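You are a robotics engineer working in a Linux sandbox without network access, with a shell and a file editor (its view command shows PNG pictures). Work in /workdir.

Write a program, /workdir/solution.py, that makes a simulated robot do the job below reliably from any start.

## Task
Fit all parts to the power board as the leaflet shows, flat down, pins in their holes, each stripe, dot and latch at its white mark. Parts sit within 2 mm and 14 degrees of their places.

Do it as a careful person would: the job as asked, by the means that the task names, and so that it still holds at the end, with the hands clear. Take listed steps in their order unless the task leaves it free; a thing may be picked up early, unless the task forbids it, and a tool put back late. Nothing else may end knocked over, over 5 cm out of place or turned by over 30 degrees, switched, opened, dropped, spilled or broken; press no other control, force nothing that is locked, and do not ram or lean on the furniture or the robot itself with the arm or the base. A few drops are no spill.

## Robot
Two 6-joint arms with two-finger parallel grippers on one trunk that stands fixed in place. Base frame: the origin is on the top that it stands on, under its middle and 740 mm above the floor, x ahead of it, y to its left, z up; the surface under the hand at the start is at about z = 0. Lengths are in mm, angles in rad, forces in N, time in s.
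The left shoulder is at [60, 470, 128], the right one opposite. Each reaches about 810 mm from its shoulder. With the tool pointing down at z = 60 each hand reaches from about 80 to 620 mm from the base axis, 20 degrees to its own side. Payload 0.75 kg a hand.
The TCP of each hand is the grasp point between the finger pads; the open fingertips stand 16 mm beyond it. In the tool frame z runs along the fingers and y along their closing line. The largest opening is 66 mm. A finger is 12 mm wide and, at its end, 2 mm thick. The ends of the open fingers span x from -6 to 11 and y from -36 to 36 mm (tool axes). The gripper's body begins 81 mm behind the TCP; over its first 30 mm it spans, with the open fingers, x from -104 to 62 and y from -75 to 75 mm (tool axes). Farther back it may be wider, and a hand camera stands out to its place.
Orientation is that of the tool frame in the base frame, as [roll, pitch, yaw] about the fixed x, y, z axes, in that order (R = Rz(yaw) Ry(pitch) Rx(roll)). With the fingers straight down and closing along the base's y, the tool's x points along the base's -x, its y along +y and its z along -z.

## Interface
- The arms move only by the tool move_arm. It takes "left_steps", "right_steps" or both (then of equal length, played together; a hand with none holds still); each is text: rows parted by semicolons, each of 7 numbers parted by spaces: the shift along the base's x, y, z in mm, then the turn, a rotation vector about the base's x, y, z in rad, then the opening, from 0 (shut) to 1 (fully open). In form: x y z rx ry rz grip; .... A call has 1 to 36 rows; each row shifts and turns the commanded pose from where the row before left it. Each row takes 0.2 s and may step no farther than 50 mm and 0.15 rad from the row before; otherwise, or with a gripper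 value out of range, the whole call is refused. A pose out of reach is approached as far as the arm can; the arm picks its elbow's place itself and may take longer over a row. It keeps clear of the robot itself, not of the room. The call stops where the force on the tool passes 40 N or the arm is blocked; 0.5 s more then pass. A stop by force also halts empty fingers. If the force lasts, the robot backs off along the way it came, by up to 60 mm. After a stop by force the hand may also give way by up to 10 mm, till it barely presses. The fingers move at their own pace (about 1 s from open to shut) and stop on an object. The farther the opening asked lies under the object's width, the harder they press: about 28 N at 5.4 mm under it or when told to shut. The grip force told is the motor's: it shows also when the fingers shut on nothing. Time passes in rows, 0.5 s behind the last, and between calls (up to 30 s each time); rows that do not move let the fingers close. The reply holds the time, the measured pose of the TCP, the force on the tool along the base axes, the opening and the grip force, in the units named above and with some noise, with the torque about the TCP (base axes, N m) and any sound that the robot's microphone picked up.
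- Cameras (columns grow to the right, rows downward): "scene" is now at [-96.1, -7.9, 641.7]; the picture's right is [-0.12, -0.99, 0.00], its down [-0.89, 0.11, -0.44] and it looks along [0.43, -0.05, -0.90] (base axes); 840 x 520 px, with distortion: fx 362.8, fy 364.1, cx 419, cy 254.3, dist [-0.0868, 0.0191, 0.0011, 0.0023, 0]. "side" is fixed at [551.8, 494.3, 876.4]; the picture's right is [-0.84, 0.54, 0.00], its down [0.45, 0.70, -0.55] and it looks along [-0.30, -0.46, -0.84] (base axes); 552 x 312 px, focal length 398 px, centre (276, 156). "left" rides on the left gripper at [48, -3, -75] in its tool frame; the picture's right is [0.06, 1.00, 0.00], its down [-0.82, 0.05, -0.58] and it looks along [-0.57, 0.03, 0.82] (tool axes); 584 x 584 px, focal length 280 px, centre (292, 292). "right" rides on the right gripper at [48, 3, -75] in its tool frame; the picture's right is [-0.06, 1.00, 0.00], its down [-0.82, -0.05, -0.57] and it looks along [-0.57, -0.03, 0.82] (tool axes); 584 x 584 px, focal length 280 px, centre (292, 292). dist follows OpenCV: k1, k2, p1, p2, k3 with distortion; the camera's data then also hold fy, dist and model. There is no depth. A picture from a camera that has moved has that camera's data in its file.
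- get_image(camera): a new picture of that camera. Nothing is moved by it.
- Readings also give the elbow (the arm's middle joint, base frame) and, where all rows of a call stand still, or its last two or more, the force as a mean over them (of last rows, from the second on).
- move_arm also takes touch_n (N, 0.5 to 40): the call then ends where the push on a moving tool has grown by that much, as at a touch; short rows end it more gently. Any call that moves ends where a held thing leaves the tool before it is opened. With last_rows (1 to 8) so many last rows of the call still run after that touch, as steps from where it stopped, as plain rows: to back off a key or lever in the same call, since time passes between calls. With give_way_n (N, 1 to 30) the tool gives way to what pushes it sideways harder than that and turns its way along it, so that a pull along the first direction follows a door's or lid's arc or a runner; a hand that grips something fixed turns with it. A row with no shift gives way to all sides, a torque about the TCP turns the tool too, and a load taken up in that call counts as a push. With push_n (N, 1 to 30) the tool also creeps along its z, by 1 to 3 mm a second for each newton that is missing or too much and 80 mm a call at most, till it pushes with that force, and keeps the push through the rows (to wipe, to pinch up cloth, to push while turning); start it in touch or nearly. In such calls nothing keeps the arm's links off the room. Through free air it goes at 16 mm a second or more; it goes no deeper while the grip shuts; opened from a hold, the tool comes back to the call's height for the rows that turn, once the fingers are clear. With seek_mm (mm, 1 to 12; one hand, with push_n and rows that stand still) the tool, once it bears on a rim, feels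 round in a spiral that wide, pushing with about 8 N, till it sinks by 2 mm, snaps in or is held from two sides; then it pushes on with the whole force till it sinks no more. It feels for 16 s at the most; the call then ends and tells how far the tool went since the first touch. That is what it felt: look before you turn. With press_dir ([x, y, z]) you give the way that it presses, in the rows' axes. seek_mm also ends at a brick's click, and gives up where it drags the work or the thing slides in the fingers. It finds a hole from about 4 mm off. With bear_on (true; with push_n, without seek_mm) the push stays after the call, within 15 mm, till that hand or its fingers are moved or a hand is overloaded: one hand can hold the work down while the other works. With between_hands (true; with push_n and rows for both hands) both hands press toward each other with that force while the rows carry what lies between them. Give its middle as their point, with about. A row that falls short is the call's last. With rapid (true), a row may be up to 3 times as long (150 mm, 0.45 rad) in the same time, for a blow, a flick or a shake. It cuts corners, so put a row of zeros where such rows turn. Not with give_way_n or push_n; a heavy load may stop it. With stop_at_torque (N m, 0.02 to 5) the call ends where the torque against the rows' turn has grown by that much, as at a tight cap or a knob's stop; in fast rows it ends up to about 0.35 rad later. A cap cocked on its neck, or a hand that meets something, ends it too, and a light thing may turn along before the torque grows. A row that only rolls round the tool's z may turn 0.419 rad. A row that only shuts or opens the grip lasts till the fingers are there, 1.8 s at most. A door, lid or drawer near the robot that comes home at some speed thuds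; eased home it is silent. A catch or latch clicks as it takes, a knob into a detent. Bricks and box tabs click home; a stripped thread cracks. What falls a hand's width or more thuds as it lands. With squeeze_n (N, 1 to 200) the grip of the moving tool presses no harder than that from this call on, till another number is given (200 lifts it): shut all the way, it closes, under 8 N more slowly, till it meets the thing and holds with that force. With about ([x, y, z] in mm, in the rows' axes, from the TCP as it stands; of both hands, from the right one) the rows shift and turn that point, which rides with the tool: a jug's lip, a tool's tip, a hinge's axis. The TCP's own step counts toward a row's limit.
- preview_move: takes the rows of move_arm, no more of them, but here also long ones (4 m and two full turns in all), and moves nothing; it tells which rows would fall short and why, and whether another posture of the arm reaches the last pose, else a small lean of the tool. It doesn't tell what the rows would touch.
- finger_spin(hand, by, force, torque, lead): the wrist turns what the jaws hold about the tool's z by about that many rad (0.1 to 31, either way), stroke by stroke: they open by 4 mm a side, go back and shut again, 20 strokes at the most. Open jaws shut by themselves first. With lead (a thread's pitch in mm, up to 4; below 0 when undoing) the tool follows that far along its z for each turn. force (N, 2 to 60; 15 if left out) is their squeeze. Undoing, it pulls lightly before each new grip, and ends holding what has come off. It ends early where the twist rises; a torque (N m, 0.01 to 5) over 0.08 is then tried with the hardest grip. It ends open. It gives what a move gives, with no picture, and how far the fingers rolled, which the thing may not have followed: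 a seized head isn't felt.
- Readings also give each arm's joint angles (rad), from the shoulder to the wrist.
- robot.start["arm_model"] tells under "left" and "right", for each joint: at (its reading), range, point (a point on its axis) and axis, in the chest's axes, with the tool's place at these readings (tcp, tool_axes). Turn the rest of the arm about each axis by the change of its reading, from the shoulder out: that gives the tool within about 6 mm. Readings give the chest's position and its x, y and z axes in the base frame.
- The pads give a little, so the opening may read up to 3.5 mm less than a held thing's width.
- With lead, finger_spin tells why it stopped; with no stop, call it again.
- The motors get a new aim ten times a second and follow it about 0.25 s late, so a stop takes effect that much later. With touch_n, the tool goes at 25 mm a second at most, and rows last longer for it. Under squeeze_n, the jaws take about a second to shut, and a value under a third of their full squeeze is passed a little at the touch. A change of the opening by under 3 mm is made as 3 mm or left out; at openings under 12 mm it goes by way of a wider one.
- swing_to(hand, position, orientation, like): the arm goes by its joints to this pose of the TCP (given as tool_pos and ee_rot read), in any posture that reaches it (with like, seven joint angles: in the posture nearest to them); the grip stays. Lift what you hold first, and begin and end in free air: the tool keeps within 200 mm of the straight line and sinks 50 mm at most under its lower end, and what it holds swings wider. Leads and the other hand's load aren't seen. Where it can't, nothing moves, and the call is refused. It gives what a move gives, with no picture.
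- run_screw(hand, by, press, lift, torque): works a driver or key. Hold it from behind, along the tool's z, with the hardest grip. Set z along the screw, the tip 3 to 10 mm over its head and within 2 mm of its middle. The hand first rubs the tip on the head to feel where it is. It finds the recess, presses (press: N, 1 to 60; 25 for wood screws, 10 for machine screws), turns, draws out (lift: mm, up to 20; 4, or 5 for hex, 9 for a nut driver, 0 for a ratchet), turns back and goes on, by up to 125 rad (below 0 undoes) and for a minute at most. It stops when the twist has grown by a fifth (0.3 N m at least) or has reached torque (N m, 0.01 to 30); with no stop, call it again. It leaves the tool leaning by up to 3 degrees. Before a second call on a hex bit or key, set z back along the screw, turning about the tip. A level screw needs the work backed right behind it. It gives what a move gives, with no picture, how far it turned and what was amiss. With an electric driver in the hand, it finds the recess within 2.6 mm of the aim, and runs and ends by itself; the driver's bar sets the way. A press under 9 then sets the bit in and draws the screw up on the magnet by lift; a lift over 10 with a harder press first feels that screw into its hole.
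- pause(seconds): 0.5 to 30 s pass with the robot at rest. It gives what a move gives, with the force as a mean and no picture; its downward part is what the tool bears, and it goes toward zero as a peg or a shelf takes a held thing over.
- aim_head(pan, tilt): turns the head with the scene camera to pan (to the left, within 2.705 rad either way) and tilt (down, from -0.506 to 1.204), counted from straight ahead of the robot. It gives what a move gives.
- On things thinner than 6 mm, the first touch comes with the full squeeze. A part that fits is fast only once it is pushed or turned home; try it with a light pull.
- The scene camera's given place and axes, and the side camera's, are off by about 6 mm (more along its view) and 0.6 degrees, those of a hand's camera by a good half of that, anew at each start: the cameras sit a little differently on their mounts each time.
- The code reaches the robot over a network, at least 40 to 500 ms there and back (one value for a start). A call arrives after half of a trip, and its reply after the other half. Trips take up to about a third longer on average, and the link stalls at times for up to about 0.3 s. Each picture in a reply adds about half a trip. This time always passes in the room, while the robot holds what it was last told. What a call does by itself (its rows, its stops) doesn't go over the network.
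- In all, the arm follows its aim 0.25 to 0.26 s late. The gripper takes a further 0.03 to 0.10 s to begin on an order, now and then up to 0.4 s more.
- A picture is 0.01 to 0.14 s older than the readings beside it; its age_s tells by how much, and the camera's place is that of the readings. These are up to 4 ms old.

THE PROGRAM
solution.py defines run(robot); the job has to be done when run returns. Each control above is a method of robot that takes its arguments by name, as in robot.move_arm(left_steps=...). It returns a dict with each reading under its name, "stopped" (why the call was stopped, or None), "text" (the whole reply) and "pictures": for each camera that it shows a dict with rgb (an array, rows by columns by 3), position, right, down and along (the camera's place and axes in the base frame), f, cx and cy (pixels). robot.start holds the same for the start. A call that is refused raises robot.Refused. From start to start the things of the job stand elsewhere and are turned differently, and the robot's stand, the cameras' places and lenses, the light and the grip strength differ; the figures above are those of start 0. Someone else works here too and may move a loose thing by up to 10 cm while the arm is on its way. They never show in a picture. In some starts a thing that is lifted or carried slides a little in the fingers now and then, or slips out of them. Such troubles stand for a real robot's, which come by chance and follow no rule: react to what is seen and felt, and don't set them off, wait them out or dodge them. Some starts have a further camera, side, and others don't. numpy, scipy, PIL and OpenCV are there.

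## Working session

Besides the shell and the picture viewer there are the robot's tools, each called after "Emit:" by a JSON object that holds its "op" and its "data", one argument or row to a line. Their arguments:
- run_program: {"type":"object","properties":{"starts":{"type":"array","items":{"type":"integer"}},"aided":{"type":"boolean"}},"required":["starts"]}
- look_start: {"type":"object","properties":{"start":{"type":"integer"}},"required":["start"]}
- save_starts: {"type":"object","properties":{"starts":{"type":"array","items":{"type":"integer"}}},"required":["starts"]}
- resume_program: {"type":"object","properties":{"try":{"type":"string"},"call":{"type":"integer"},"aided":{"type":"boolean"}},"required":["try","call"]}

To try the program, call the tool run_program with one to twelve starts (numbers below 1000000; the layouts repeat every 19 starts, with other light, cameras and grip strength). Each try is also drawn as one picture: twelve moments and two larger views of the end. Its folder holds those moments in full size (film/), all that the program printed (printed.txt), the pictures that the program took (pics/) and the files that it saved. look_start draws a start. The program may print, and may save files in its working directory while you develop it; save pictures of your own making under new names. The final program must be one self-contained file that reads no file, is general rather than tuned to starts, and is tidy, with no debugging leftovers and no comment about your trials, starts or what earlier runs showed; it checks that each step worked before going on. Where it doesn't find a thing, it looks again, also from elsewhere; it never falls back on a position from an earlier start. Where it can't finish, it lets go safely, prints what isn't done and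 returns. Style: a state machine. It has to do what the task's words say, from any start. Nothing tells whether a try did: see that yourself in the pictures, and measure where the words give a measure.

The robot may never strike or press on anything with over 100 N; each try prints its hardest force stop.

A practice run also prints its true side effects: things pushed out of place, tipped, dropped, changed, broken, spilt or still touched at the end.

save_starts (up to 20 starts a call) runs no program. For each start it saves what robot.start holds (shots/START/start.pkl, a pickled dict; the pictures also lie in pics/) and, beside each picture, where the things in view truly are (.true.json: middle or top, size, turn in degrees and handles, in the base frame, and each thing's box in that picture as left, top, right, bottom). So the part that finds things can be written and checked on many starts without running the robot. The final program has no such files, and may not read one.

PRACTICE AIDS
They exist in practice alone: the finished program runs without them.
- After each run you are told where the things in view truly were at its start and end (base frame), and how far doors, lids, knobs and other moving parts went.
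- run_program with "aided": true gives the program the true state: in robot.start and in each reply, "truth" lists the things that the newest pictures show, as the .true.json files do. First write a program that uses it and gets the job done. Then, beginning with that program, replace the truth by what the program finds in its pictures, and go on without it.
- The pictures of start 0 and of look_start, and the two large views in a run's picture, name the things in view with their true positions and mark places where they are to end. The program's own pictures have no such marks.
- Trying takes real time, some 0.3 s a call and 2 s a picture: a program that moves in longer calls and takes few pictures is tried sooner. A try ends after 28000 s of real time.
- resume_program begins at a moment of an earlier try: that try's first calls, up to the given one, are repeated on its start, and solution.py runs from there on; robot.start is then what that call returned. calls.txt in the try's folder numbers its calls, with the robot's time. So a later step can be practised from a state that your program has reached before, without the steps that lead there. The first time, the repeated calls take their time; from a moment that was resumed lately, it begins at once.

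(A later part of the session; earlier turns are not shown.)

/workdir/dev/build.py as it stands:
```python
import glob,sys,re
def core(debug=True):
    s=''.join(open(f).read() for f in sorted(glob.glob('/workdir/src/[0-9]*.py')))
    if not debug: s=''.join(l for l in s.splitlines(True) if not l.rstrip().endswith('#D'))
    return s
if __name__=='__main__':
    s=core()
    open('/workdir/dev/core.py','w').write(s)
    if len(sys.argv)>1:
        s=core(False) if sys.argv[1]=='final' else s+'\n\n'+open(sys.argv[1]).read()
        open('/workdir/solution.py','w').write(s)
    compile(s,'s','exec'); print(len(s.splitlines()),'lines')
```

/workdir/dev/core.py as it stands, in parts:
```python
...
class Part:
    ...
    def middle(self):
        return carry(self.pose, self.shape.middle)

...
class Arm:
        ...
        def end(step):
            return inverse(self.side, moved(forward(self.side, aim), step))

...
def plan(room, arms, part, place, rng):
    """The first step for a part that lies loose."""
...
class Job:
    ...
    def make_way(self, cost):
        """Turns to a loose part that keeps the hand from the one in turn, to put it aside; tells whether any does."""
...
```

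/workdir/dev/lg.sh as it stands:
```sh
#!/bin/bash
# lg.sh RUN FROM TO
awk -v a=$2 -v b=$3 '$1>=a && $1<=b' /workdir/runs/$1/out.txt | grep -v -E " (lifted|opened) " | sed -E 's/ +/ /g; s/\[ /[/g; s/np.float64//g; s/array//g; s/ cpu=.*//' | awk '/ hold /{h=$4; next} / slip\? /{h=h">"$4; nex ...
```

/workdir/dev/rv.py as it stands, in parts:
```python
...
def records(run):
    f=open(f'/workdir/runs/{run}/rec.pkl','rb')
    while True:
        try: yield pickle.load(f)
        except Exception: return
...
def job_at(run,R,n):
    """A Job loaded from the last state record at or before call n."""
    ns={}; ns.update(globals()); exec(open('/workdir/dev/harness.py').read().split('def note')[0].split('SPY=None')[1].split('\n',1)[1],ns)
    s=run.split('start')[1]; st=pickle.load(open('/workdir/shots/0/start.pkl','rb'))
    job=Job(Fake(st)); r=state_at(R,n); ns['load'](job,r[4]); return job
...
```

```bash
cd /workdir/dev; export PYTHONPATH=.:../tmp:$PYTHONPATH; python3 build.py; cat > ../tmp/z4.py <<'E'
from rv import *
import time
for run,n in (('029_start96',1025),('029_start96',1258),('027_start77',1127),('028_start84',1165),('027_start67',356)):
    R=list(records(run)); job=job_at(run,R,n); t=time.time()
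    st=plan(job.room,job.arms,job.part,job.place,job.rng); p0=job.part
    r=job.make_way(st.cost); print(run,n,p0.shape.kind,p0.middle.round(),'cost %.1f'%st.cost,r,'%.1f s'%(time.time()-t))
    if r:
        job.part.read=False
        st=plan(job.room,job.arms,job.part,job.place,job.rng); print('   ',job.part.shape.kind,job.place.label,job.part.middle.round(),job.part.named,'cost %.1f'%st.cost,st.final,st.end[:3,3].round(),st.end[2,2].round(1))
E
python3 ../tmp/z4.py
```

```text
2661 lines
029_start96 1025 small capacitor [ 524. -317.    7.] cost 41.1 True 3.4 s
    heat sink D1 [ 515. -277.   15.] False cost 12.9 False [ 336. -298.   23.] 0.0
029_start96 1258 small capacitor [ 526. -305.    7.] cost inf True 3.7 s
    heat sink D1 [ 515. -277.   15.] False cost 12.5 False [ 336. -298.   23.] 0.0
027_start77 1127 small capacitor [ 523. -317.    6.] cost 29.4 True 3.5 s
    heat sink D1 [ 515. -278.   14.] False cost 13.4 False [ 328. -300.   23.] 0.0
028_start84 1165 small capacitor [ 468. -333.    9.] cost 28.2 False 2.8 s
027_start67 356 drum choke [212. -36.  14.] cost 24.3 False 3.7 s
```

```bash
cd /workdir; cat dev/go.sh; grep -E "^1025 " runs/029_start96/out.txt | cut -c1-120; grep -c "== check" <(awk '$1<=1025' runs/029_start96/out.txt); bash dev/go.sh 12 2800 029_start96 1025; tail -1 solution.py
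```

```text
#!/bin/bash
# go.sh LIMIT REAL [RUN CALL]
cd /workdir/dev; rm -f /workdir/STOP; (cat harness.py; echo "LIMIT=$1; REAL=$2; RESUME=('$3',${4:-0})"; cat ${5:-/dev/null}) > /workdir/tmp/h.py; python3 build.py /workdir/tmp/h.py
1025 examined small capacitor q 4.1 tilt 91 [ 523.6 -317.1    6.6] moved [ 3.6  7.9 -3.5] 175 s 2.9
1025 == grasp C3 t=1946 cpu=151 real=4754
1025 plan right cost 46.5 rest 0 open 31.7 closing [-0.1 -0.3 -0.9] tilt 33
11
2716 lines
LIMIT=12; REAL=2800; RESUME=('029_start96',1025)
```

Emit:
{"op": "resume_program", "data": {
  "try": "029_start96",
  "call": 1025
}}

```text
start 96: the program ran to its end; ended at 1947 s after 0 calls; force stops 0; side effects: none; picture: runs/030_start96/film.png
truly, at the start (base frame, mm): power board middle [360.0, -40.0, 19.0], turned -90.0 degrees; mains connector middle [185.0, 190.0, 5.0], turned -109.0 degrees; output connector middle [441.0, -329.0, 18.0], turned -90.0 degrees; backlight connector middle [261.0, -451.0, 5.0], turned -168.0 degrees; relay middle [173.0, 120.0, 10.0], turned -78.0 degrees; drum choke middle [240.0, -36.0, 15.0], turned -97.0 degrees; film capacitor middle [202.0, 41.0, 10.0], turned 71.0 degrees; film capacitor middle [355.0, 249.0, 22.0], turned 0.0 degrees; line choke middle [355.0, 195.0, 23.0], turned -90.0 degrees; small transformer middle [326.0, 137.0, 21.0], turned -123.0 degrees; large transformer middle [490.0, 137.0, 24.0], turned 146.0 degrees; small capacitor middle [152.0, -369.0, 7.0], turned 24.0 degrees; small capacitor middle [499.0, -116.0, 14.0], turned 103.0 degrees; small capacitor middle [470.0, -369.0, 8.0], turned -180.0 degrees; small capacitor middle [515.0, -325.0, 12.0], turned 66.0 degrees; heat sink middle [484.0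, 244.0, 27.0], turned 103.0 degrees
truly, at the end (base frame, mm): power board middle [358.0, -39.0, 19.0], turned -90.0 degrees; mains connector middle [307.0, 61.0, 28.0], turned -90.0 degrees; output connector middle [390.0, -143.0, 28.0], turned 180.0 degrees; backlight connector middle [326.0, -143.0, 28.0], turned -180.0 degrees; relay middle [364.0, 21.0, 30.0], turned -90.0 degrees; drum choke middle [308.0, -65.0, 30.0], turned 90.0 degrees; film capacitor middle [350.0, 60.0, 32.0], turned 90.0 degrees; film capacitor middle [410.0, 21.0, 32.0], turned -89.0 degrees; line choke middle [397.0, 61.0, 33.0], turned 90.0 degrees; small transformer middle [312.0, 19.0, 31.0], turned -90.0 degrees; large transformer middle [355.0, -64.0, 35.0], turned -90.0 degrees; small capacitor middle [152.0, -369.0, 7.0], turned 24.0 degrees; small capacitor middle [408.0, -108.0, 32.0], turned -87.0 degrees; small capacitor middle [471.0, -368.0, 8.0], turned -177.0 degrees; small capacitor middle [519.0, -317.0, 6.0], turned 23.0 degrees; heat sink middle [480.0, 245.0, 27.0], turned 103.0 degrees
fitted 11 setbacks 0 cpu 4 rss 134
```

```bash
cd /workdir; cat runs/030_start96/out.txt | cut -c1-200; cat runs/030_start96/printed.txt; ls STOP
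```

```text
fitted 11 setbacks 0 cpu 4 rss 134ls: cannot access 'STOP': No such file or directory
```

```bash
cd /workdir; bash dev/go.sh 12 480 029_start96 1025; tail -1 solution.py
```

```text
2716 lines
LIMIT=12; REAL=480; RESUME=('029_start96',1025)
```

Emit:
{"op": "resume_program", "data": {
  "try": "029_start96",
  "call": 1025
}}

```text
start 96: the program ran to its end; ended at 2193 s after 149 calls; force stops 0; side effects: none; picture: runs/031_start96/film.png
truly, at the start (base frame, mm): power board middle [360.0, -40.0, 19.0], turned -90.0 degrees; mains connector middle [185.0, 190.0, 5.0], turned -109.0 degrees; output connector middle [441.0, -329.0, 18.0], turned -90.0 degrees; backlight connector middle [261.0, -451.0, 5.0], turned -168.0 degrees; relay middle [173.0, 120.0, 10.0], turned -78.0 degrees; drum choke middle [240.0, -36.0, 15.0], turned -97.0 degrees; film capacitor middle [202.0, 41.0, 10.0], turned 71.0 degrees; film capacitor middle [355.0, 249.0, 22.0], turned 0.0 degrees; line choke middle [355.0, 195.0, 23.0], turned -90.0 degrees; small transformer middle [326.0, 137.0, 21.0], turned -123.0 degrees; large transformer middle [490.0, 137.0, 24.0], turned 146.0 degrees; small capacitor middle [152.0, -369.0, 7.0], turned 24.0 degrees; small capacitor middle [499.0, -116.0, 14.0], turned 103.0 degrees; small capacitor middle [470.0, -369.0, 8.0], turned -180.0 degrees; small capacitor middle [515.0, -325.0, 12.0], turned 66.0 degrees; heat sink middle [484.0, 244.0, 27.0], turned 103.0 degrees
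truly, at the end (base frame, mm): power board middle [358.0, -39.0, 19.0], turned -90.0 degrees; mains connector middle [307.0, 61.0, 28.0], turned -90.0 degrees; output connector middle [390.0, -143.0, 28.0], turned 180.0 degrees; backlight connector middle [326.0, -143.0, 28.0], turned -180.0 degrees; relay middle [364.0, 21.0, 30.0], turned -90.0 degrees; drum choke middle [308.0, -65.0, 30.0], turned 90.0 degrees; film capacitor middle [350.0, 60.0, 32.0], turned 90.0 degrees; film capacitor middle [410.0, 21.0, 32.0], turned -89.0 degrees; line choke middle [397.0, 61.0, 33.0], turned 90.0 degrees; small transformer middle [312.0, 19.0, 31.0], turned -90.0 degrees; large transformer middle [355.0, -64.0, 35.0], turned -90.0 degrees; small capacitor middle [152.0, -369.0, 7.0], turned 24.0 degrees; small capacitor middle [408.0, -108.0, 32.0], turned -87.0 degrees; small capacitor middle [471.0, -368.0, 8.0], turned -177.0 degrees; small capacitor middle [375.0, -107.0, 32.0], turned -86.0 degrees; heat sink middle [480.0, 245.0, 27.0], turned 103.0 degrees
fitted 12 setbacks 3.0 cpu 24 rss 233
```

```bash
cd /workdir/dev; bash lg.sh 031_start96 1000 1500 | grep -v -E " (sight|miss|draw) " | cut -c1-200
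```

```text
grasp 1025 make way heat sink [514.7 -277.1 14.6] cost 41.1
examine D1 1031 examined heat sink q 2.1 tilt 97 [516.4 -274.6 13.7] moved [1.8 2.6 -0.9] 10 s 2.9
grasp 1031 plan right cost 13.1 rest 0 open 49.4 closing [0.1 0. -1. ] tilt 17
1037 arrived [-0.6 -0.3 0.1] [0.1 -0.1 -0.1] dz 0.0 [1.9 -0.2 3.5]
1039 shut 35.0 of 36.3 32.5
lift 1041 STOP stopped in row 5 (right hand): the held thing left the tool; the commanded pose is now the measured one 
1041 SETBACK lift stopped in row 5 (right hand): the held thing left the tool; the commanded pose is now the measured one
recover search 1049 found heat sink [('heat si', (1.2), ([520., -258., 12.]))]
choose resurvey 1078 station moved [0. 0. 0.]
survey 1080 slits [-0.3 0.7] 0.21 0.48
1080 slits [0.7 0.6] -0.01 0.34
choose examine C3 1087 examined small capacitor q 4.4 tilt 90 [523.3 -317. 6.8] moved [-0.3 0.2 0.2] 4 s 2.8
grasp 1087 plan right cost 15.0 rest 0 open 31.9 closing [-0. 0.2 -1. ] tilt 25
1093 arrived [0.6 0. 0.7] [-0.4 1.9 -0.1] dz -0.9 [-7.9 -3. 0.8]
1095 shut 23.9 of 25.0 33.1
lift 1098 spin 6 4.5 4.4
carry 1098 carry cost 8.8 rest -0 [286.3 -254.9 20.3]
1105 down [-1. 1.8 -0.6 -0.1 -1.5 0.1] [-10.3 -8.7 13.6]
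choose examine C3 1115 examined small capacitor q 3.9 tilt 90 [287. -242. 20.8] moved [-0.6 -0.4 0.7] 6 s 2.7
grasp 1115 plan right cost 5.4 rest 1 open 23.7 closing [-0.2 -1. 0. ] tilt 46
1121 arrived [-0.6 0.8 0.3] [0.2 0.2 0. ] dz 0.2 [0.4 2.7 3.2]
1123 shut 11.6 of 12.6 33.0
lift 1126 spin 0 6.1 6.1
carry 1126 carry cost 3.5 rest 1 [273.5 -327.9 14. ]
1135 in after 0 0 [0. 0. 0.]
choose examine C3 1146 examined small capacitor q 2.9 tilt 3 [273. -329.7 24.6] moved [-0.2 -0.4 -0.1] 5 s 2.8
grasp 1146 plan right cost 0.0 final open 23.6 closing [-0.8 0.7 0. ] tilt 3
1152 arrived [0.7 -1.1 0.7] [-0.1 0.4 0.2] dz -0.7 [1.8 0.3 4.6]
1154 shut 11.6 of 12.6 32.4
lift carry 1157 carry cost 0.0 final [377.3 -106.6 24. ]
1166 in after 0 0 [0. 0. 0.]
check 1174 CHECK C3 q 2.7 tight 2.7 [-0.4 0.8 -0. -0. 0. 3.9] [-0.4 0.8 -0. -0.3 0.4 7.2] s 2.9 2.9
```

```bash
cd /workdir/dev; rm -f ../STOP; python3 build.py final; cd ..; rm -rf tmp/src_032; cp -r src tmp/src_032; cp solution.py tmp/final_032.py; grep -n -E "note\(|why\(|#D|pickle|open\(|import os" solution.py; awk 'length>120' solution.py | wc -l; python3 -m pyflakes solution.py 2>&1 | head; python3 -c "
import importlib.util as u
s=u.spec_from_file_location('s','/workdir/solution.py'); m=u.module_from_spec(s); s.loader.exec_module(m); print(m.run, m.AWKWARD)"; tail -4 solution.py; ls -d runs/03*; cd dev; for r in 029_start96 027_start77; do grep -A12 -E "== examine D1" ../runs/$r/out.txt | grep -E "examined|plan|shut|SETBACK" | cut -c1-150 | head -4; done
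```

```text
2627 lines
0
python3.13: No module named pyflakes
<function run at 0x7f6355dc74c0> 24.0


def run(robot):
    Job(robot).run()
runs/030_start96
runs/031_start96
1583 examined heat sink q 1.9 tilt 96 [ 517.  -274.    13.6] moved [ 2.3  3.1 -1. ] 13 s 2.9
1583 plan right cost 14.3 rest 0 open 48.1 closing [-0.1 -0.  -1. ] tilt 27
1591  shut 35.0 of 36.3 33.1
1611 examined heat sink q 2.1 tilt 90 [ 388.5 -283.2   31.9] moved [ 0.6 -2.6 -0.3] 4 s 2.1
1865 examined heat sink q 2.5 tilt 96 [ 516.9 -275.2   13.1] moved [ 2.2  2.8 -1. ] 14
1865 plan right cost 12.0 rest 0 open 47.6 closing [ 0. -0. -1.] tilt 15
1873  shut 35.4 of 36.3 21.3
1891 examined heat sink q 2.8 tilt 90 [ 387.3 -225.    20.1] moved [ 0.3 -0.3  0.5] 1
```

Emit:
{"op": "run_program", "data": {
  "starts": [114,115,116,117,118,119,120,121,122,123]
}}

```text
start 114: the program ran to its end; ended at 2447 s after 1517 calls; force stops 1, the hardest at 40 N; side effects: none; picture: runs/032_start114/film.png
truly, at the start (base frame, mm): power board middle [310.0, 10.0, 19.0], turned -90.0 degrees; mains connector middle [134.0, 234.0, 5.0], turned -56.0 degrees; output connector middle [430.0, -327.0, 6.0], turned 178.0 degrees; backlight connector middle [94.0, -184.0, 5.0], turned -18.0 degrees; relay middle [70.0, 115.0, 10.0], turned -26.0 degrees; drum choke middle [164.0, -52.0, 14.0], turned -81.0 degrees; film capacitor middle [164.0, 124.0, 14.0], turned -134.0 degrees; film capacitor middle [314.0, 336.0, 9.0], turned -1.0 degrees; line choke middle [305.0, 245.0, 23.0], turned -90.0 degrees; small transformer middle [305.0, 191.0, 21.0], turned 90.0 degrees; large transformer middle [441.0, 122.0, 23.0], turned 29.0 degrees; small capacitor middle [173.0, -351.0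, 7.0], turned 9.0 degrees; small capacitor middle [471.0, -191.0, 13.0], turned 84.0 degrees; small capacitor middle [447.0, -260.0, 15.0], turned 3.0 degrees; small capacitor middle [317.0, -327.0, 6.0], turned -163.0 degrees; heat sink middle [390.0, 301.0, 28.0], turned 0.0 degrees
truly, at the end (base frame, mm): power board middle [310.0, 11.0, 19.0], turned -90.0 degrees; mains connector middle [259.0, 111.0, 28.0], turned -91.0 degrees; output connector middle [343.0, -94.0, 28.0], turned -180.0 degrees; backlight connector middle [278.0, -93.0, 28.0], turned -180.0 degrees; relay middle [316.0, 71.0, 30.0], turned -90.0 degrees; drum choke middle [261.0, -16.0, 30.0], turned -90.0 degrees; film capacitor middle [303.0, 110.0, 32.0], turned -90.0 degrees; film capacitor middle [363.0, 70.0, 32.0], turned 90.0 degrees; line choke middle [350.0, 110.0, 33.0], turned 91.0 degrees; small transformer middle [264.0, 69.0, 31.0], turned -90.0 degrees; large transformer middle [308.0, -15.0, 35.0], turned -90.0 degrees; small capacitor middle [260.0, -58.0, 32.0], turned 88.0 degrees; small capacitor middle [361.0, -58.0, 32.0], turned -93.0 degrees; small capacitor middle [328.0, -58.0, 32.0], turned -93.0 degrees; small capacitor middle [293.0, -59.0, 32.0], turned 89.0 degrees; heat sink middle [295.0, 27.0, 38.0], turned -90.0 degrees
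All parts are fitted.

start 115: the program ran to its end; ended at 3074 s after 1630 calls; force stops 1, the hardest at 40 N; side effects: none; picture: runs/032_start115/film.png
truly, at the start (base frame, mm): power board middle [360.0, -40.0, 19.0], turned -90.0 degrees; mains connector middle [185.0, 190.0, 5.0], turned -109.0 degrees; output connector middle [441.0, -329.0, 18.0], turned -90.0 degrees; backlight connector middle [261.0, -451.0, 5.0], turned -168.0 degrees; relay middle [173.0, 120.0, 10.0], turned -78.0 degrees; drum choke middle [240.0, -36.0, 15.0], turned -97.0 degrees; film capacitor middle [202.0, 41.0, 10.0], turned 71.0 degrees; film capacitor middle [355.0, 249.0, 22.0], turned 0.0 degrees; line choke middle [355.0, 195.0, 23.0], turned -90.0 degrees; small transformer middle [326.0, 138.0, 21.0], turned -123.0 degrees; large transformer middle [490.0, 138.0, 24.0], turned 146.0 degrees; small capacitor middle [152.0, -369.0, 7.0], turned 24.0 degrees; small capacitor middle [499.0, -116.0, 14.0], turned 103.0 degrees; small capacitor middle [471.0, -369.0, 8.0], turned -180.0 degrees; small capacitor middle [515.0, -325.0, 12.0], turned 66.0 degrees; heat sink middle [484.0, 244.0, 27.0], turned 103.0 degrees
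truly, at the end (base frame, mm): power board middle [358.0, -39.0, 19.0], turned -90.0 degrees; mains connector middle [307.0, 61.0, 28.0], turned -90.0 degrees; output connector middle [391.0, -142.0, 28.0], turned -178.0 degrees; backlight connector middle [327.0, -143.0, 28.0], turned -179.0 degrees; relay middle [364.0, 21.0, 30.0], turned -90.0 degrees; drum choke middle [308.0, -65.0, 30.0], turned 92.0 degrees; film capacitor middle [349.0, 61.0, 32.0], turned -90.0 degrees; film capacitor middle [410.0, 21.0, 32.0], turned -90.0 degrees; line choke middle [398.0, 60.0, 33.0], turned -90.0 degrees; small transformer middle [313.0, 19.0, 31.0], turned -90.0 degrees; large transformer middle [357.0, -64.0, 35.0], turned -90.0 degrees; small capacitor middle [307.0, -108.0, 32.0], turned 91.0 degrees; small capacitor middle [410.0, -107.0, 32.0], turned -87.0 degrees; small capacitor middle [342.0, -108.0, 32.0], turned 87.0 degrees; small capacitor middle [376.0, -108.0, 32.0], turned -93.0 degrees; heat sink middle [343.0, -23.0, 38.0], turned -89.0 degrees
All parts are fitted.

start 116: the program ran to its end; ended at 3460 s after 1463 calls; force stops 0; side effects: none; picture: runs/032_start116/film.png
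truly, at the start (base frame, mm): power board middle [360.0, 10.0, 19.0], turned -90.0 degrees; mains connector middle [204.0, 296.0, 8.0], turned -104.0 degrees; output connector middle [318.0, -269.0, 19.0], turned -11.0 degrees; backlight connector middle [188.0, -274.0, 5.0], turned -131.0 degrees; relay middle [270.0, 191.0, 20.0], turned 0.0 degrees; drum choke middle [218.0, 148.0, 14.0], turned 170.0 degrees; film capacitor middle [240.0, 16.0, 14.0], turned 80.0 degrees; film capacitor middle [355.0, 299.0, 22.0], turned 0.0 degrees; line choke middle [355.0, 245.0, 23.0], turned -90.0 degrees; small transformer middle [388.0, 197.0, 21.0], turned -90.0 degrees; large transformer middle [488.0, 194.0, 24.0], turned 108.0 degrees; small capacitor middle [209.0, -346.0, 7.0], turned -77.0 degrees; small capacitor middle [321.0, -178.0, 23.0], turned 0.0 degrees; small capacitor middle [355.0, -225.0, 22.0], turned 0.0 degrees; small capacitor middle [506.0, -316.0, 13.0], turned -175.0 degrees; heat sink middle [466.0, 361.0, 9.0], turned -24.0 degrees
truly, at the end (base frame, mm): power board middle [360.0, 11.0, 19.0], turned -90.0 degrees; mains connector middle [309.0, 110.0, 28.0], turned -90.0 degrees; output connector middle [392.0, -93.0, 28.0], turned -180.0 degrees; backlight connector middle [327.0, -94.0, 28.0], turned -180.0 degrees; relay middle [365.0, 70.0, 30.0], turned -89.0 degrees; drum choke middle [310.0, -16.0, 30.0], turned 93.0 degrees; film capacitor middle [351.0, 110.0, 32.0], turned 90.0 degrees; film capacitor middle [412.0, 70.0, 32.0], turned -90.0 degrees; line choke middle [399.0, 109.0, 33.0], turned -90.0 degrees; small transformer middle [314.0, 68.0, 31.0], turned -90.0 degrees; large transformer middle [358.0, -16.0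, 35.0], turned -90.0 degrees; small capacitor middle [308.0, -59.0, 32.0], turned 92.0 degrees; small capacitor middle [411.0, -58.0, 32.0], turned -89.0 degrees; small capacitor middle [377.0, -58.0, 32.0], turned -93.0 degrees; small capacitor middle [343.0, -58.0, 32.0], turned 88.0 degrees; heat sink middle [344.0, 26.0, 38.0], turned -90.0 degrees
All parts are fitted.

start 117: the program ran to its end; ended at 2795 s after 1542 calls; force stops 0; side effects: none; picture: runs/032_start117/film.png
truly, at the start (base frame, mm): power board middle [310.0, 10.0, 19.0], turned -90.0 degrees; mains connector middle [196.0, 336.0, 8.0], turned 179.0 degrees; output connector middle [312.0, -328.0, 6.0], turned 11.0 degrees; backlight connector middle [188.0, -410.0, 5.0], turned -10.0 degrees; relay middle [180.0, 195.0, 20.0], turned 35.0 degrees; drum choke middle [180.0, 36.0, 14.0], turned 37.0 degrees; film capacitor middle [155.0, 337.0, 10.0], turned 107.0 degrees; film capacitor middle [344.0, 260.0, 20.0], turned 177.0 degrees; line choke middle [305.0, 245.0, 23.0], turned -90.0 degrees; small transformer middle [438.0, -69.0, 19.0], turned -34.0 degrees; large transformer middle [438.0, 42.0, 23.0], turned 135.0 degrees; small capacitor middle [94.0, -193.0, 7.0], turned 110.0 degrees; small capacitor middle [357.0, -175.0, 23.0], turned -174.0 degrees; small capacitor middle [442.0, -292.0, 14.0], turned 45.0 degrees; small capacitor middle [364.0, -285.0, 23.0], turned -106.0 degrees; heat sink middle [314.0, 364.0, 9.0], turned 16.0 degrees
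truly, at the end (base frame, mm): power board middle [309.0, 10.0, 19.0], turned -90.0 degrees; mains connector middle [258.0, 110.0, 28.0], turned -90.0 degrees; output connector middle [341.0, -95.0, 28.0], turned 179.0 degrees; backlight connector middle [277.0, -95.0, 28.0], turned 179.0 degrees; relay middle [315.0, 69.0, 30.0], turned -90.0 degrees; drum choke middle [259.0, -16.0, 30.0], turned -89.0 degrees; film capacitor middle [362.0, 69.0, 32.0], turned 90.0 degrees; film capacitor middle [302.0, 109.0, 32.0], turned 90.0 degrees; line choke middle [350.0, 108.0, 33.0], turned 94.0 degrees; small transformer middle [263.0, 68.0, 31.0], turned -91.0 degrees; large transformer middle [307.0, -17.0, 35.0], turned -90.0 degrees; small capacitor middle [292.0, -59.0, 32.0], turned 92.0 degrees; small capacitor middle [360.0, -59.0, 32.0], turned -90.0 degrees; small capacitor middle [257.0, -59.0, 32.0], turned 87.0 degrees; small capacitor middle [326.0, -59.0, 32.0], turned -93.0 degrees; heat sink middle [361.0, -18.0, 38.0], turned -90.0 degrees
All parts are fitted.

start 118: the program ran to its end; ended at 2183 s after 1479 calls; force stops 0; side effects: none; picture: runs/032_start118/film.png
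truly, at the start (base frame, mm): power board middle [360.0, -40.0, 19.0], turned -90.0 degrees; mains connector middle [252.0, 295.0, 6.0], turned -166.0 degrees; output connector middle [499.0, -323.0, 13.0], turned -124.0 degrees; backlight connector middle [299.0, -399.0, 5.0], turned -90.0 degrees; relay middle [121.0, 151.0, 10.0], turned 130.0 degrees; drum choke middle [195.0, -227.0, 7.0], turned -165.0 degrees; film capacitor middle [219.0, 73.0, 14.0], turned 9.0 degrees; film capacitor middle [355.0, 249.0, 22.0], turned 0.0 degrees; line choke middle [355.0, 195.0, 23.0], turned -90.0 degrees; small transformer middle [484.0, -28.0, 19.0], turned 166.0 degrees; large transformer middle [517.0, 178.0, 20.0], turned 30.0 degrees; small capacitor middle [150.0, -301.0, 7.0], turned -38.0 degrees; small capacitor middle [520.0, 37.0, 6.0], turned 151.0 degrees; small capacitor middle [355.0, -275.0, 22.0], turned 0.0 degrees; small capacitor middle [343.0, -431.0, 7.0], turned 92.0 degrees; heat sink middle [409.0, 308.0, 9.0], turned 179.0 degrees
truly, at the end (base frame, mm): power board middle [360.0, -40.0, 19.0], turned -90.0 degrees; mains connector middle [309.0, 60.0, 28.0], turned -90.0 degrees; output connector middle [393.0, -143.0, 28.0], turned -180.0 degrees; backlight connector middle [329.0, -143.0, 28.0], turned -180.0 degrees; relay middle [366.0, 20.0, 30.0], turned -90.0 degrees; drum choke middle [310.0, -66.0, 30.0], turned 95.0 degrees; film capacitor middle [352.0, 60.0, 32.0], turned 90.0 degrees; film capacitor middle [412.0, 21.0, 32.0], turned -90.0 degrees; line choke middle [401.0, 59.0, 33.0], turned -90.0 degrees; small transformer middle [314.0, 18.0, 31.0], turned -90.0 degrees; large transformer middle [358.0, -66.0,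 35.0], turned -90.0 degrees; small capacitor middle [343.0, -109.0, 32.0], turned 92.0 degrees; small capacitor middle [377.0, -109.0, 32.0], turned -87.0 degrees; small capacitor middle [412.0, -108.0, 32.0], turned -90.0 degrees; small capacitor middle [309.0, -108.0, 32.0], turned 88.0 degrees; heat sink middle [345.0, -24.0, 38.0], turned -90.0 degrees
All parts are fitted.

start 119: the program ran to its end; ended at 2880 s after 1645 calls; force stops 0; side effects: none; picture: runs/032_start119/film.png
truly, at the start (base frame, mm): power board middle [360.0, -40.0, 19.0], turned -90.0 degrees; mains connector middle [223.0, 183.0, 14.0], turned -135.0 degrees; output connector middle [492.0, -270.0, 13.0], turned 106.0 degrees; backlight connector middle [196.0, -355.0, 5.0], turned 150.0 degrees; relay middle [204.0, 307.0, 8.0], turned 43.0 degrees; drum choke middle [238.0, -181.0, 14.0], turned -45.0 degrees; film capacitor middle [227.0, -42.0, 14.0], turned 74.0 degrees; film capacitor middle [355.0, 249.0, 22.0], turned 0.0 degrees; line choke middle [353.0, 302.0, 11.0], turned -86.0 degrees; small transformer middle [355.0, 141.0, 21.0], turned 90.0 degrees; large transformer middle [482.0, 150.0, 25.0], turned -42.0 degrees; small capacitor middle [155.0, -273.0, 7.0], turned 163.0 degrees; small capacitor middle [482.0, -202.0, 17.0], turned 77.0 degrees; small capacitor middle [525.0, -319.0, 6.0], turned 176.0 degrees; small capacitor middle [398.0, -323.0, 23.0], turned -45.0 degrees; heat sink middle [445.0, 320.0, 9.0], turned 173.0 degrees
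truly, at the end (base frame, mm): power board middle [360.0, -40.0, 19.0], turned -90.0 degrees; mains connector middle [309.0, 60.0, 28.0], turned -90.0 degrees; output connector middle [392.0, -144.0, 28.0], turned 179.0 degrees; backlight connector middle [328.0, -144.0, 28.0], turned 180.0 degrees; relay middle [366.0, 21.0, 30.0], turned -90.0 degrees; drum choke middle [310.0, -66.0, 30.0], turned 84.0 degrees; film capacitor middle [352.0, 59.0, 32.0], turned -90.0 degrees; film capacitor middle [412.0, 20.0, 32.0], turned 90.0 degrees; line choke middle [400.0, 60.0, 33.0], turned -90.0 degrees; small transformer middle [314.0, 18.0, 31.0], turned -90.0 degrees; large transformer middle [358.0, -66.0, 35.0], turned -90.0 degrees; small capacitor middle [343.0, -109.0, 32.0], turned 85.0 degrees; small capacitor middle [411.0, -109.0, 32.0], turned -90.0 degrees; small capacitor middle [309.0, -109.0, 32.0], turned 90.0 degrees; small capacitor middle [377.0, -108.0, 32.0], turned -88.0 degrees; heat sink middle [345.0, -24.0, 38.0], turned -90.0 degrees
All parts are fitted.

start 120: the program ran to its end; ended at 2664 s after 1379 calls; force stops 0; side effects: none; picture: runs/032_start120/film.png
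truly, at the start (base frame, mm): power board middle [360.0, -40.0, 19.0], turned -90.0 degrees; mains connector middle [245.0, 66.0, 13.0], turned -43.0 degrees; output connector middle [488.0, -375.0, 5.0], turned -166.0 degrees; backlight connector middle [230.0, -267.0, 18.0], turned -24.0 degrees; relay middle [227.0, 115.0, 18.0], turned 12.0 degrees; drum choke middle [225.0, -124.0, 14.0], turned 81.0 degrees; film capacitor middle [161.0, 87.0, 6.0], turned -166.0 degrees; film capacitor middle [468.0, 286.0, 13.0], turned 30.0 degrees; line choke middle [355.0, 195.0, 23.0], turned -90.0 degrees; small transformer middle [458.0, 145.0, 21.0], turned -54.0 degrees; large transformer middle [484.0, 68.0, 23.0], turned -105.0 degrees; small capacitor middle [234.0, -371.0, 6.0], turned 30.0 degrees; small capacitor middle [355.0, -221.0, 22.0], turned -90.0 degrees; small capacitor middle [481.0, -333.0, 17.0], turned 83.0 degrees; small capacitor middle [414.0, -336.0, 23.0], turned -180.0 degrees; heat sink middle [362.0, 285.0, 16.0], turned -180.0 degrees
truly, at the end (base frame, mm): power board middle [358.0, -40.0, 19.0], turned -90.0 degrees; mains connector middle [307.0, 60.0, 28.0], turned -90.0 degrees; output connector middle [391.0, -143.0, 28.0], turned -180.0 degrees; backlight connector middle [326.0, -143.0, 28.0], turned -179.0 degrees; relay middle [364.0, 20.0, 30.0], turned -90.0 degrees; drum choke middle [309.0, -66.0, 30.0], turned -86.0 degrees; film capacitor middle [350.0, 59.0, 32.0], turned -90.0 degrees; film capacitor middle [410.0, 20.0, 32.0], turned 90.0 degrees; line choke middle [398.0, 60.0, 33.0], turned -90.0 degrees; small transformer middle [312.0, 19.0, 31.0], turned -90.0 degrees; large transformer middle [356.0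, -66.0, 35.0], turned -90.0 degrees; small capacitor middle [307.0, -109.0, 32.0], turned 88.0 degrees; small capacitor middle [409.0, -109.0, 32.0], turned -90.0 degrees; small capacitor middle [342.0, -109.0, 32.0], turned 87.0 degrees; small capacitor middle [376.0, -108.0, 32.0], turned -87.0 degrees; heat sink middle [342.0, -23.0, 38.0], turned -90.0 degrees
All parts are fitted.

start 121: the program ran to its end; ended at 2776 s after 1477 calls; force stops 0; side effects: none; picture: runs/032_start121/film.png
truly, at the start (base frame, mm): power board middle [310.0, 10.0, 19.0], turned -90.0 degrees; mains connector middle [142.0, 327.0, 6.0], turned 107.0 degrees; output connector middle [429.0, -329.0, 6.0], turned -5.0 degrees; backlight connector middle [203.0, -342.0, 5.0], turned 47.0 degrees; relay middle [169.0, 73.0, 18.0], turned -14.0 degrees; drum choke middle [126.0, 14.0, 7.0], turned -141.0 degrees; film capacitor middle [156.0, -61.0, 12.0], turned -9.0 degrees; film capacitor middle [460.0, 281.0, 14.0], turned -84.0 degrees; line choke middle [305.0, 245.0, 23.0], turned -90.0 degrees; small transformer middle [366.0, 173.0, 21.0], turned -1.0 degrees; large transformer middle [432.0, 194.0, 25.0], turned 160.0 degrees; small capacitor middle [133.0, -244.0, 7.0], turned 29.0 degrees; small capacitor middle [420.0, 130.0, 15.0], turned -30.0 degrees; small capacitor middle [393.0, -321.0, 7.0], turned 83.0 degrees; small capacitor middle [469.0, -236.0, 6.0], turned 16.0 degrees; heat sink middle [390.0, 302.0, 28.0], turned 0.0 degrees
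truly, at the end (base frame, mm): power board middle [308.0, 11.0, 19.0], turned -90.0 degrees; mains connector middle [256.0, 111.0, 28.0], turned -89.0 degrees; output connector middle [342.0, -93.0, 28.0], turned -180.0 degrees; backlight connector middle [277.0, -94.0, 28.0], turned -180.0 degrees; relay middle [314.0, 71.0, 30.0], turned -90.0 degrees; drum choke middle [259.0, -15.0, 30.0], turned -92.0 degrees; film capacitor middle [299.0, 109.0, 32.0], turned 90.0 degrees; film capacitor middle [360.0, 72.0, 32.0], turned -89.0 degrees; line choke middle [348.0, 110.0, 33.0], turned -89.0 degrees; small transformer middle [262.0, 69.0, 31.0], turned -89.0 degrees; large transformer middle [306.0, -15.0, 35.0], turned -90.0 degrees; small capacitor middle [292.0, -58.0, 32.0], turned 94.0 degrees; small capacitor middle [360.0, -58.0, 32.0], turned -85.0 degrees; small capacitor middle [258.0, -59.0, 32.0], turned 91.0 degrees; small capacitor middle [326.0, -59.0, 32.0], turned -85.0 degrees; heat sink middle [292.0, 26.0, 38.0], turned -89.0 degrees
All parts are fitted.

start 122: the program ran to its end; ended at 2373 s after 1399 calls; force stops 0; side effects: none; picture: runs/032_start122/film.png
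truly, at the start (base frame, mm): power board middle [253.0, -42.0, 19.0], turned -159.0 degrees; mains connector middle [155.0, 126.0, 7.0], turned 93.0 degrees; output connector middle [324.0, -379.0, 6.0], turned 17.0 degrees; backlight connector middle [222.0, -409.0, 5.0], turned 8.0 degrees; relay middle [50.0, 79.0, 10.0], turned 26.0 degrees; drum choke middle [145.0, -220.0, 6.0], turned -87.0 degrees; film capacitor middle [153.0, 273.0, 11.0], turned 0.0 degrees; film capacitor middle [390.0, 301.0, 12.0], turned -174.0 degrees; line choke middle [470.0, 259.0, 12.0], turned 94.0 degrees; small transformer middle [453.0, 128.0, 19.0], turned -13.0 degrees; large transformer middle [390.0, 141.0, 25.0], turned -90.0 degrees; small capacitor middle [94.0, -291.0, 7.0], turned 17.0 degrees; small capacitor middle [451.0, -16.0, 14.0], turned -108.0 degrees; small capacitor middle [281.0, -366.0, 11.0], turned 172.0 degrees; small capacitor middle [470.0, -323.0, 10.0], turned -140.0 degrees; heat sink middle [354.0, 306.0, 9.0], turned -20.0 degrees
truly, at the end (base frame, mm): power board middle [252.0, -42.0, 19.0], turned -159.0 degrees; mains connector middle [327.0, 41.0, 28.0], turned -159.0 degrees; output connector middle [167.0, -110.0, 28.0], turned 111.0 degrees; backlight connector middle [144.0, -50.0, 28.0], turned 111.0 degrees; relay middle [310.0, -27.0, 30.0], turned -159.0 degrees; drum choke middle [210.0, -5.0, 30.0], turned -161.0 degrees; film capacitor middle [327.0, -70.0, 32.0], turned -159.0 degrees; film capacitor middle [342.0, 0.0, 32.0], turned 21.0 degrees; line choke middle [359.0, -44.0, 33.0], turned 22.0 degrees; small transformer middle [290.0, 21.0, 31.0], turned -159.0 degrees; large transformer middle [227.0, -50.0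, 35.0], turned -159.0 degrees; small capacitor middle [206.0, -115.0, 32.0], turned -162.0 degrees; small capacitor middle [194.0, -83.0, 32.0], turned -161.0 degrees; small capacitor middle [182.0, -52.0, 32.0], turned 20.0 degrees; small capacitor middle [170.0, -19.0, 32.0], turned 21.0 degrees; heat sink middle [261.0, -23.0, 38.0], turned -159.0 degrees
All parts are fitted.

start 123: the program ran to its end; ended at 1944 s after 1296 calls; force stops 0; side effects: none; picture: runs/032_start123/film.png
truly, at the start (base frame, mm): power board middle [310.0, 10.0, 19.0], turned -90.0 degrees; mains connector middle [202.0, 356.0, 9.0], turned 0.0 degrees; output connector middle [471.0, -290.0, 9.0], turned -73.0 degrees; backlight connector middle [125.0, -336.0, 5.0], turned 50.0 degrees; relay middle [98.0, 258.0, 10.0], turned -8.0 degrees; drum choke middle [82.0, -107.0, 7.0], turned 25.0 degrees; film capacitor middle [165.0, 16.0, 14.0], turned -17.0 degrees; film capacitor middle [305.0, 299.0, 22.0], turned 0.0 degrees; line choke middle [305.0, 245.0, 23.0], turned -90.0 degrees; small transformer middle [305.0, 191.0, 21.0], turned 90.0 degrees; large transformer middle [437.0, 181.0, 25.0], turned -47.0 degrees; small capacitor middle [228.0, -327.0, 6.0], turned -1.0 degrees; small capacitor middle [421.0, -76.0, 14.0], turned -139.0 degrees; small capacitor middle [305.0, -225.0, 22.0], turned 0.0 degrees; small capacitor middle [268.0, -315.0, 12.0], turned 169.0 degrees; heat sink middle [390.0, 302.0, 28.0], turned 0.0 degrees
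truly, at the end (base frame, mm): power board middle [310.0, 10.0, 19.0], turned -90.0 degrees; mains connector middle [259.0, 110.0, 28.0], turned -90.0 degrees; output connector middle [343.0, -94.0, 28.0], turned 180.0 degrees; backlight connector middle [279.0, -94.0, 28.0], turned -180.0 degrees; relay middle [316.0, 70.0, 30.0], turned -90.0 degrees; drum choke middle [261.0, -16.0, 30.0], turned -96.0 degrees; film capacitor middle [303.0, 110.0, 32.0], turned -90.0 degrees; film capacitor middle [363.0, 70.0, 32.0], turned -90.0 degrees; line choke middle [351.0, 109.0, 33.0], turned 90.0 degrees; small transformer middle [264.0, 69.0, 31.0], turned -90.0 degrees; large transformer middle [309.0, -16.0, 35.0], turned -90.0 degrees; small capacitor middle [259.0, -58.0, 32.0], turned 91.0 degrees; small capacitor middle [362.0, -59.0, 32.0], turned -93.0 degrees; small capacitor middle [328.0, -58.0, 32.0], turned -89.0 degrees; small capacitor middle [294.0, -59.0, 32.0], turned 86.0 degrees; heat sink middle [294.0, 26.0, 38.0], turned -90.0 degrees
All parts are fitted.
```

```bash
cd /workdir/dev; export PYTHONPATH=.:../tmp:$PYTHONPATH; cmp ../solution.py ../tmp/final_032.py && echo unchanged; cat endv.py; python3 endv.py 032 "{114:(310,11,-90),115:(358,-39,-90),116:(360,11,-90),117:(309,10,-90),118:(360,-40,-90),119:(360,-40,-90),120:(358,-40,-90),121:(308,11,-90),122:(252,-42,-159),123:(310,10,-90)}"; ls ../runs/032_start114 ../runs/032_start114/film; ls ../runs/032_start114/pics | tail -4; cut -d' ' -f4- ../runs/032_start*/calls.txt | cut -c1-110 | sort | uniq -c | sort -rn | head -20; grep -n -A22 "^PLACES" ../solution.py
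```

```text
unchanged
"""endv.py RUNNO: close views of C1 and D1 from the last hand pictures of each try (needs only pics/ and the board's true pose)."""
import sys,glob,json,os,re
from core import *
run=sys.argv[1]; boards=eval(sys.argv[2]); tiles=[]; pr=Print()
for s,(x,y,a) in boards.items():
    fs=sorted([f for f in glob.glob(f'/workdir/runs/{run}_start{s}/pics/*.png') if f.endswith(('left.png','right.png'))],key=lambda f:int(os.path.basename(f).split('_')[0]))[-14:]
    board=pose(rz(np.radians(a)),(x,y,24)); vs=[]
    for f in fs:
        d=json.load(open(f[:-4]+'.json')); d['rgb']=cv2.imread(f)[:,:,::-1]; v=View(d); v.n=os.path.basename(f).split('_')[0]; vs.append(v)
    p=carry(board,(4,44,12)); ok=[]
    for v in vs:
        px=v.project(p); r=v.pose[:3,3]-p
        if v.holds(px,90) and px[1]<380: ok.append((norm(r)+0.2*norm(px-(292,230)),v))
    ok.sort(key=lambda t:t[0]); pick=[ok[0][1]]
    far=[v for c,v in ok if unit(v.pose[:3,3]-p)@unit(pick[0].pose[:3,3]-p)<0.75]; pick.append(far[0] if far else ok[min(1,len(ok)-1)][1])
    for v in pick:
        px=v.project(p); h=68*v.f/norm(v.pose[:3,3]-p); up=v.project(p+10*EZ)-px; ang=np.degrees(np.arctan2(up[0],-up[1]))
        M=cv2.getRotationMatrix2D(tuple(map(float,px)),ang,160/h); M[:,2]+=160-px
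        im=cv2.warpAffine(v.rgb[:,:,::-1],M,(320,320),flags=cv2.INTER_CUBIC)[30:290]; im=np.ascontiguousarray((255*(im/255.)**.75).astype(np.uint8))
        cv2.putText(im,f'{s}:{v.n}',(3,14),0,.5,(0,255,255)); tiles.append(im)
for k in range(0,len(tiles),12):
    t=tiles[k:k+12]; t+=[np.zeros_like(t[0])]*(-len(t)%4)
    cv2.imwrite(f'/workdir/tmp/end{k//12}.png',np.vstack([np.hstack(t[i:i+4]) for i in range(0,len(t),4)]))
../runs/032_start114:
calls.txt
film
film.png
pics
printed.txt
solution.py

../runs/032_start114/film:
00_0s.png
01_44s.png
02_138s.png
03_217s.png
04_350s.png
05_548s.png
06_836s.png
07_1030s.png
08_1269s.png
09_1563s.png
10_2036s.png
11_2447s.png
992_right.json
992_right.png
998_right.json
998_right.png
   9086 move_arm
   5494 get_image
    217 pause
     20 swing_to
     10 aim_head
234:PLACES = [
235-    Place('CN1', 'mains connector', (-100, -52)),
236-    Place('CN2', 'output connector', (103, 32), -90),
237-    Place('CN3', 'backlight connector', (103, -32), -90),
238-    Place('L2', 'drum choke', (26, -50)),
239-    Place('K1', 'relay', (-60, 6)),
240-    Place('L1', 'line choke', (-99, 40)),
241-    Place('CX1', 'film capacitor', (-99, -8)),
242-    Place('CX2', 'film capacitor', (-60, 52)),
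243-    Place('T1', 'large transformer', (26, -2)),
244-    Place('T2', 'small transformer', (-58, -46)),
245-    Place('C2', 'small capacitor', (69, 51)),
246-    Place('C3', 'small capacitor', (69, 17)),
247-    Place('C4', 'small capacitor', (69, -17), 180),
248-    Place('C5', 'small capacitor', (69, -51), 180),
249-    Place('C1', 'bulk capacitor', (-16, 40), 90),
250-    Place('D1', 'heat sink', (28, 52)),
251-    Place('Q1', 'heat sink', (-16, -16)),
252-]
253-
254-
255-def row_of(count, pitch, y=0.0):
256-    return [((k - (count - 1) / 2) * pitch, y) for k in range(count)]
```

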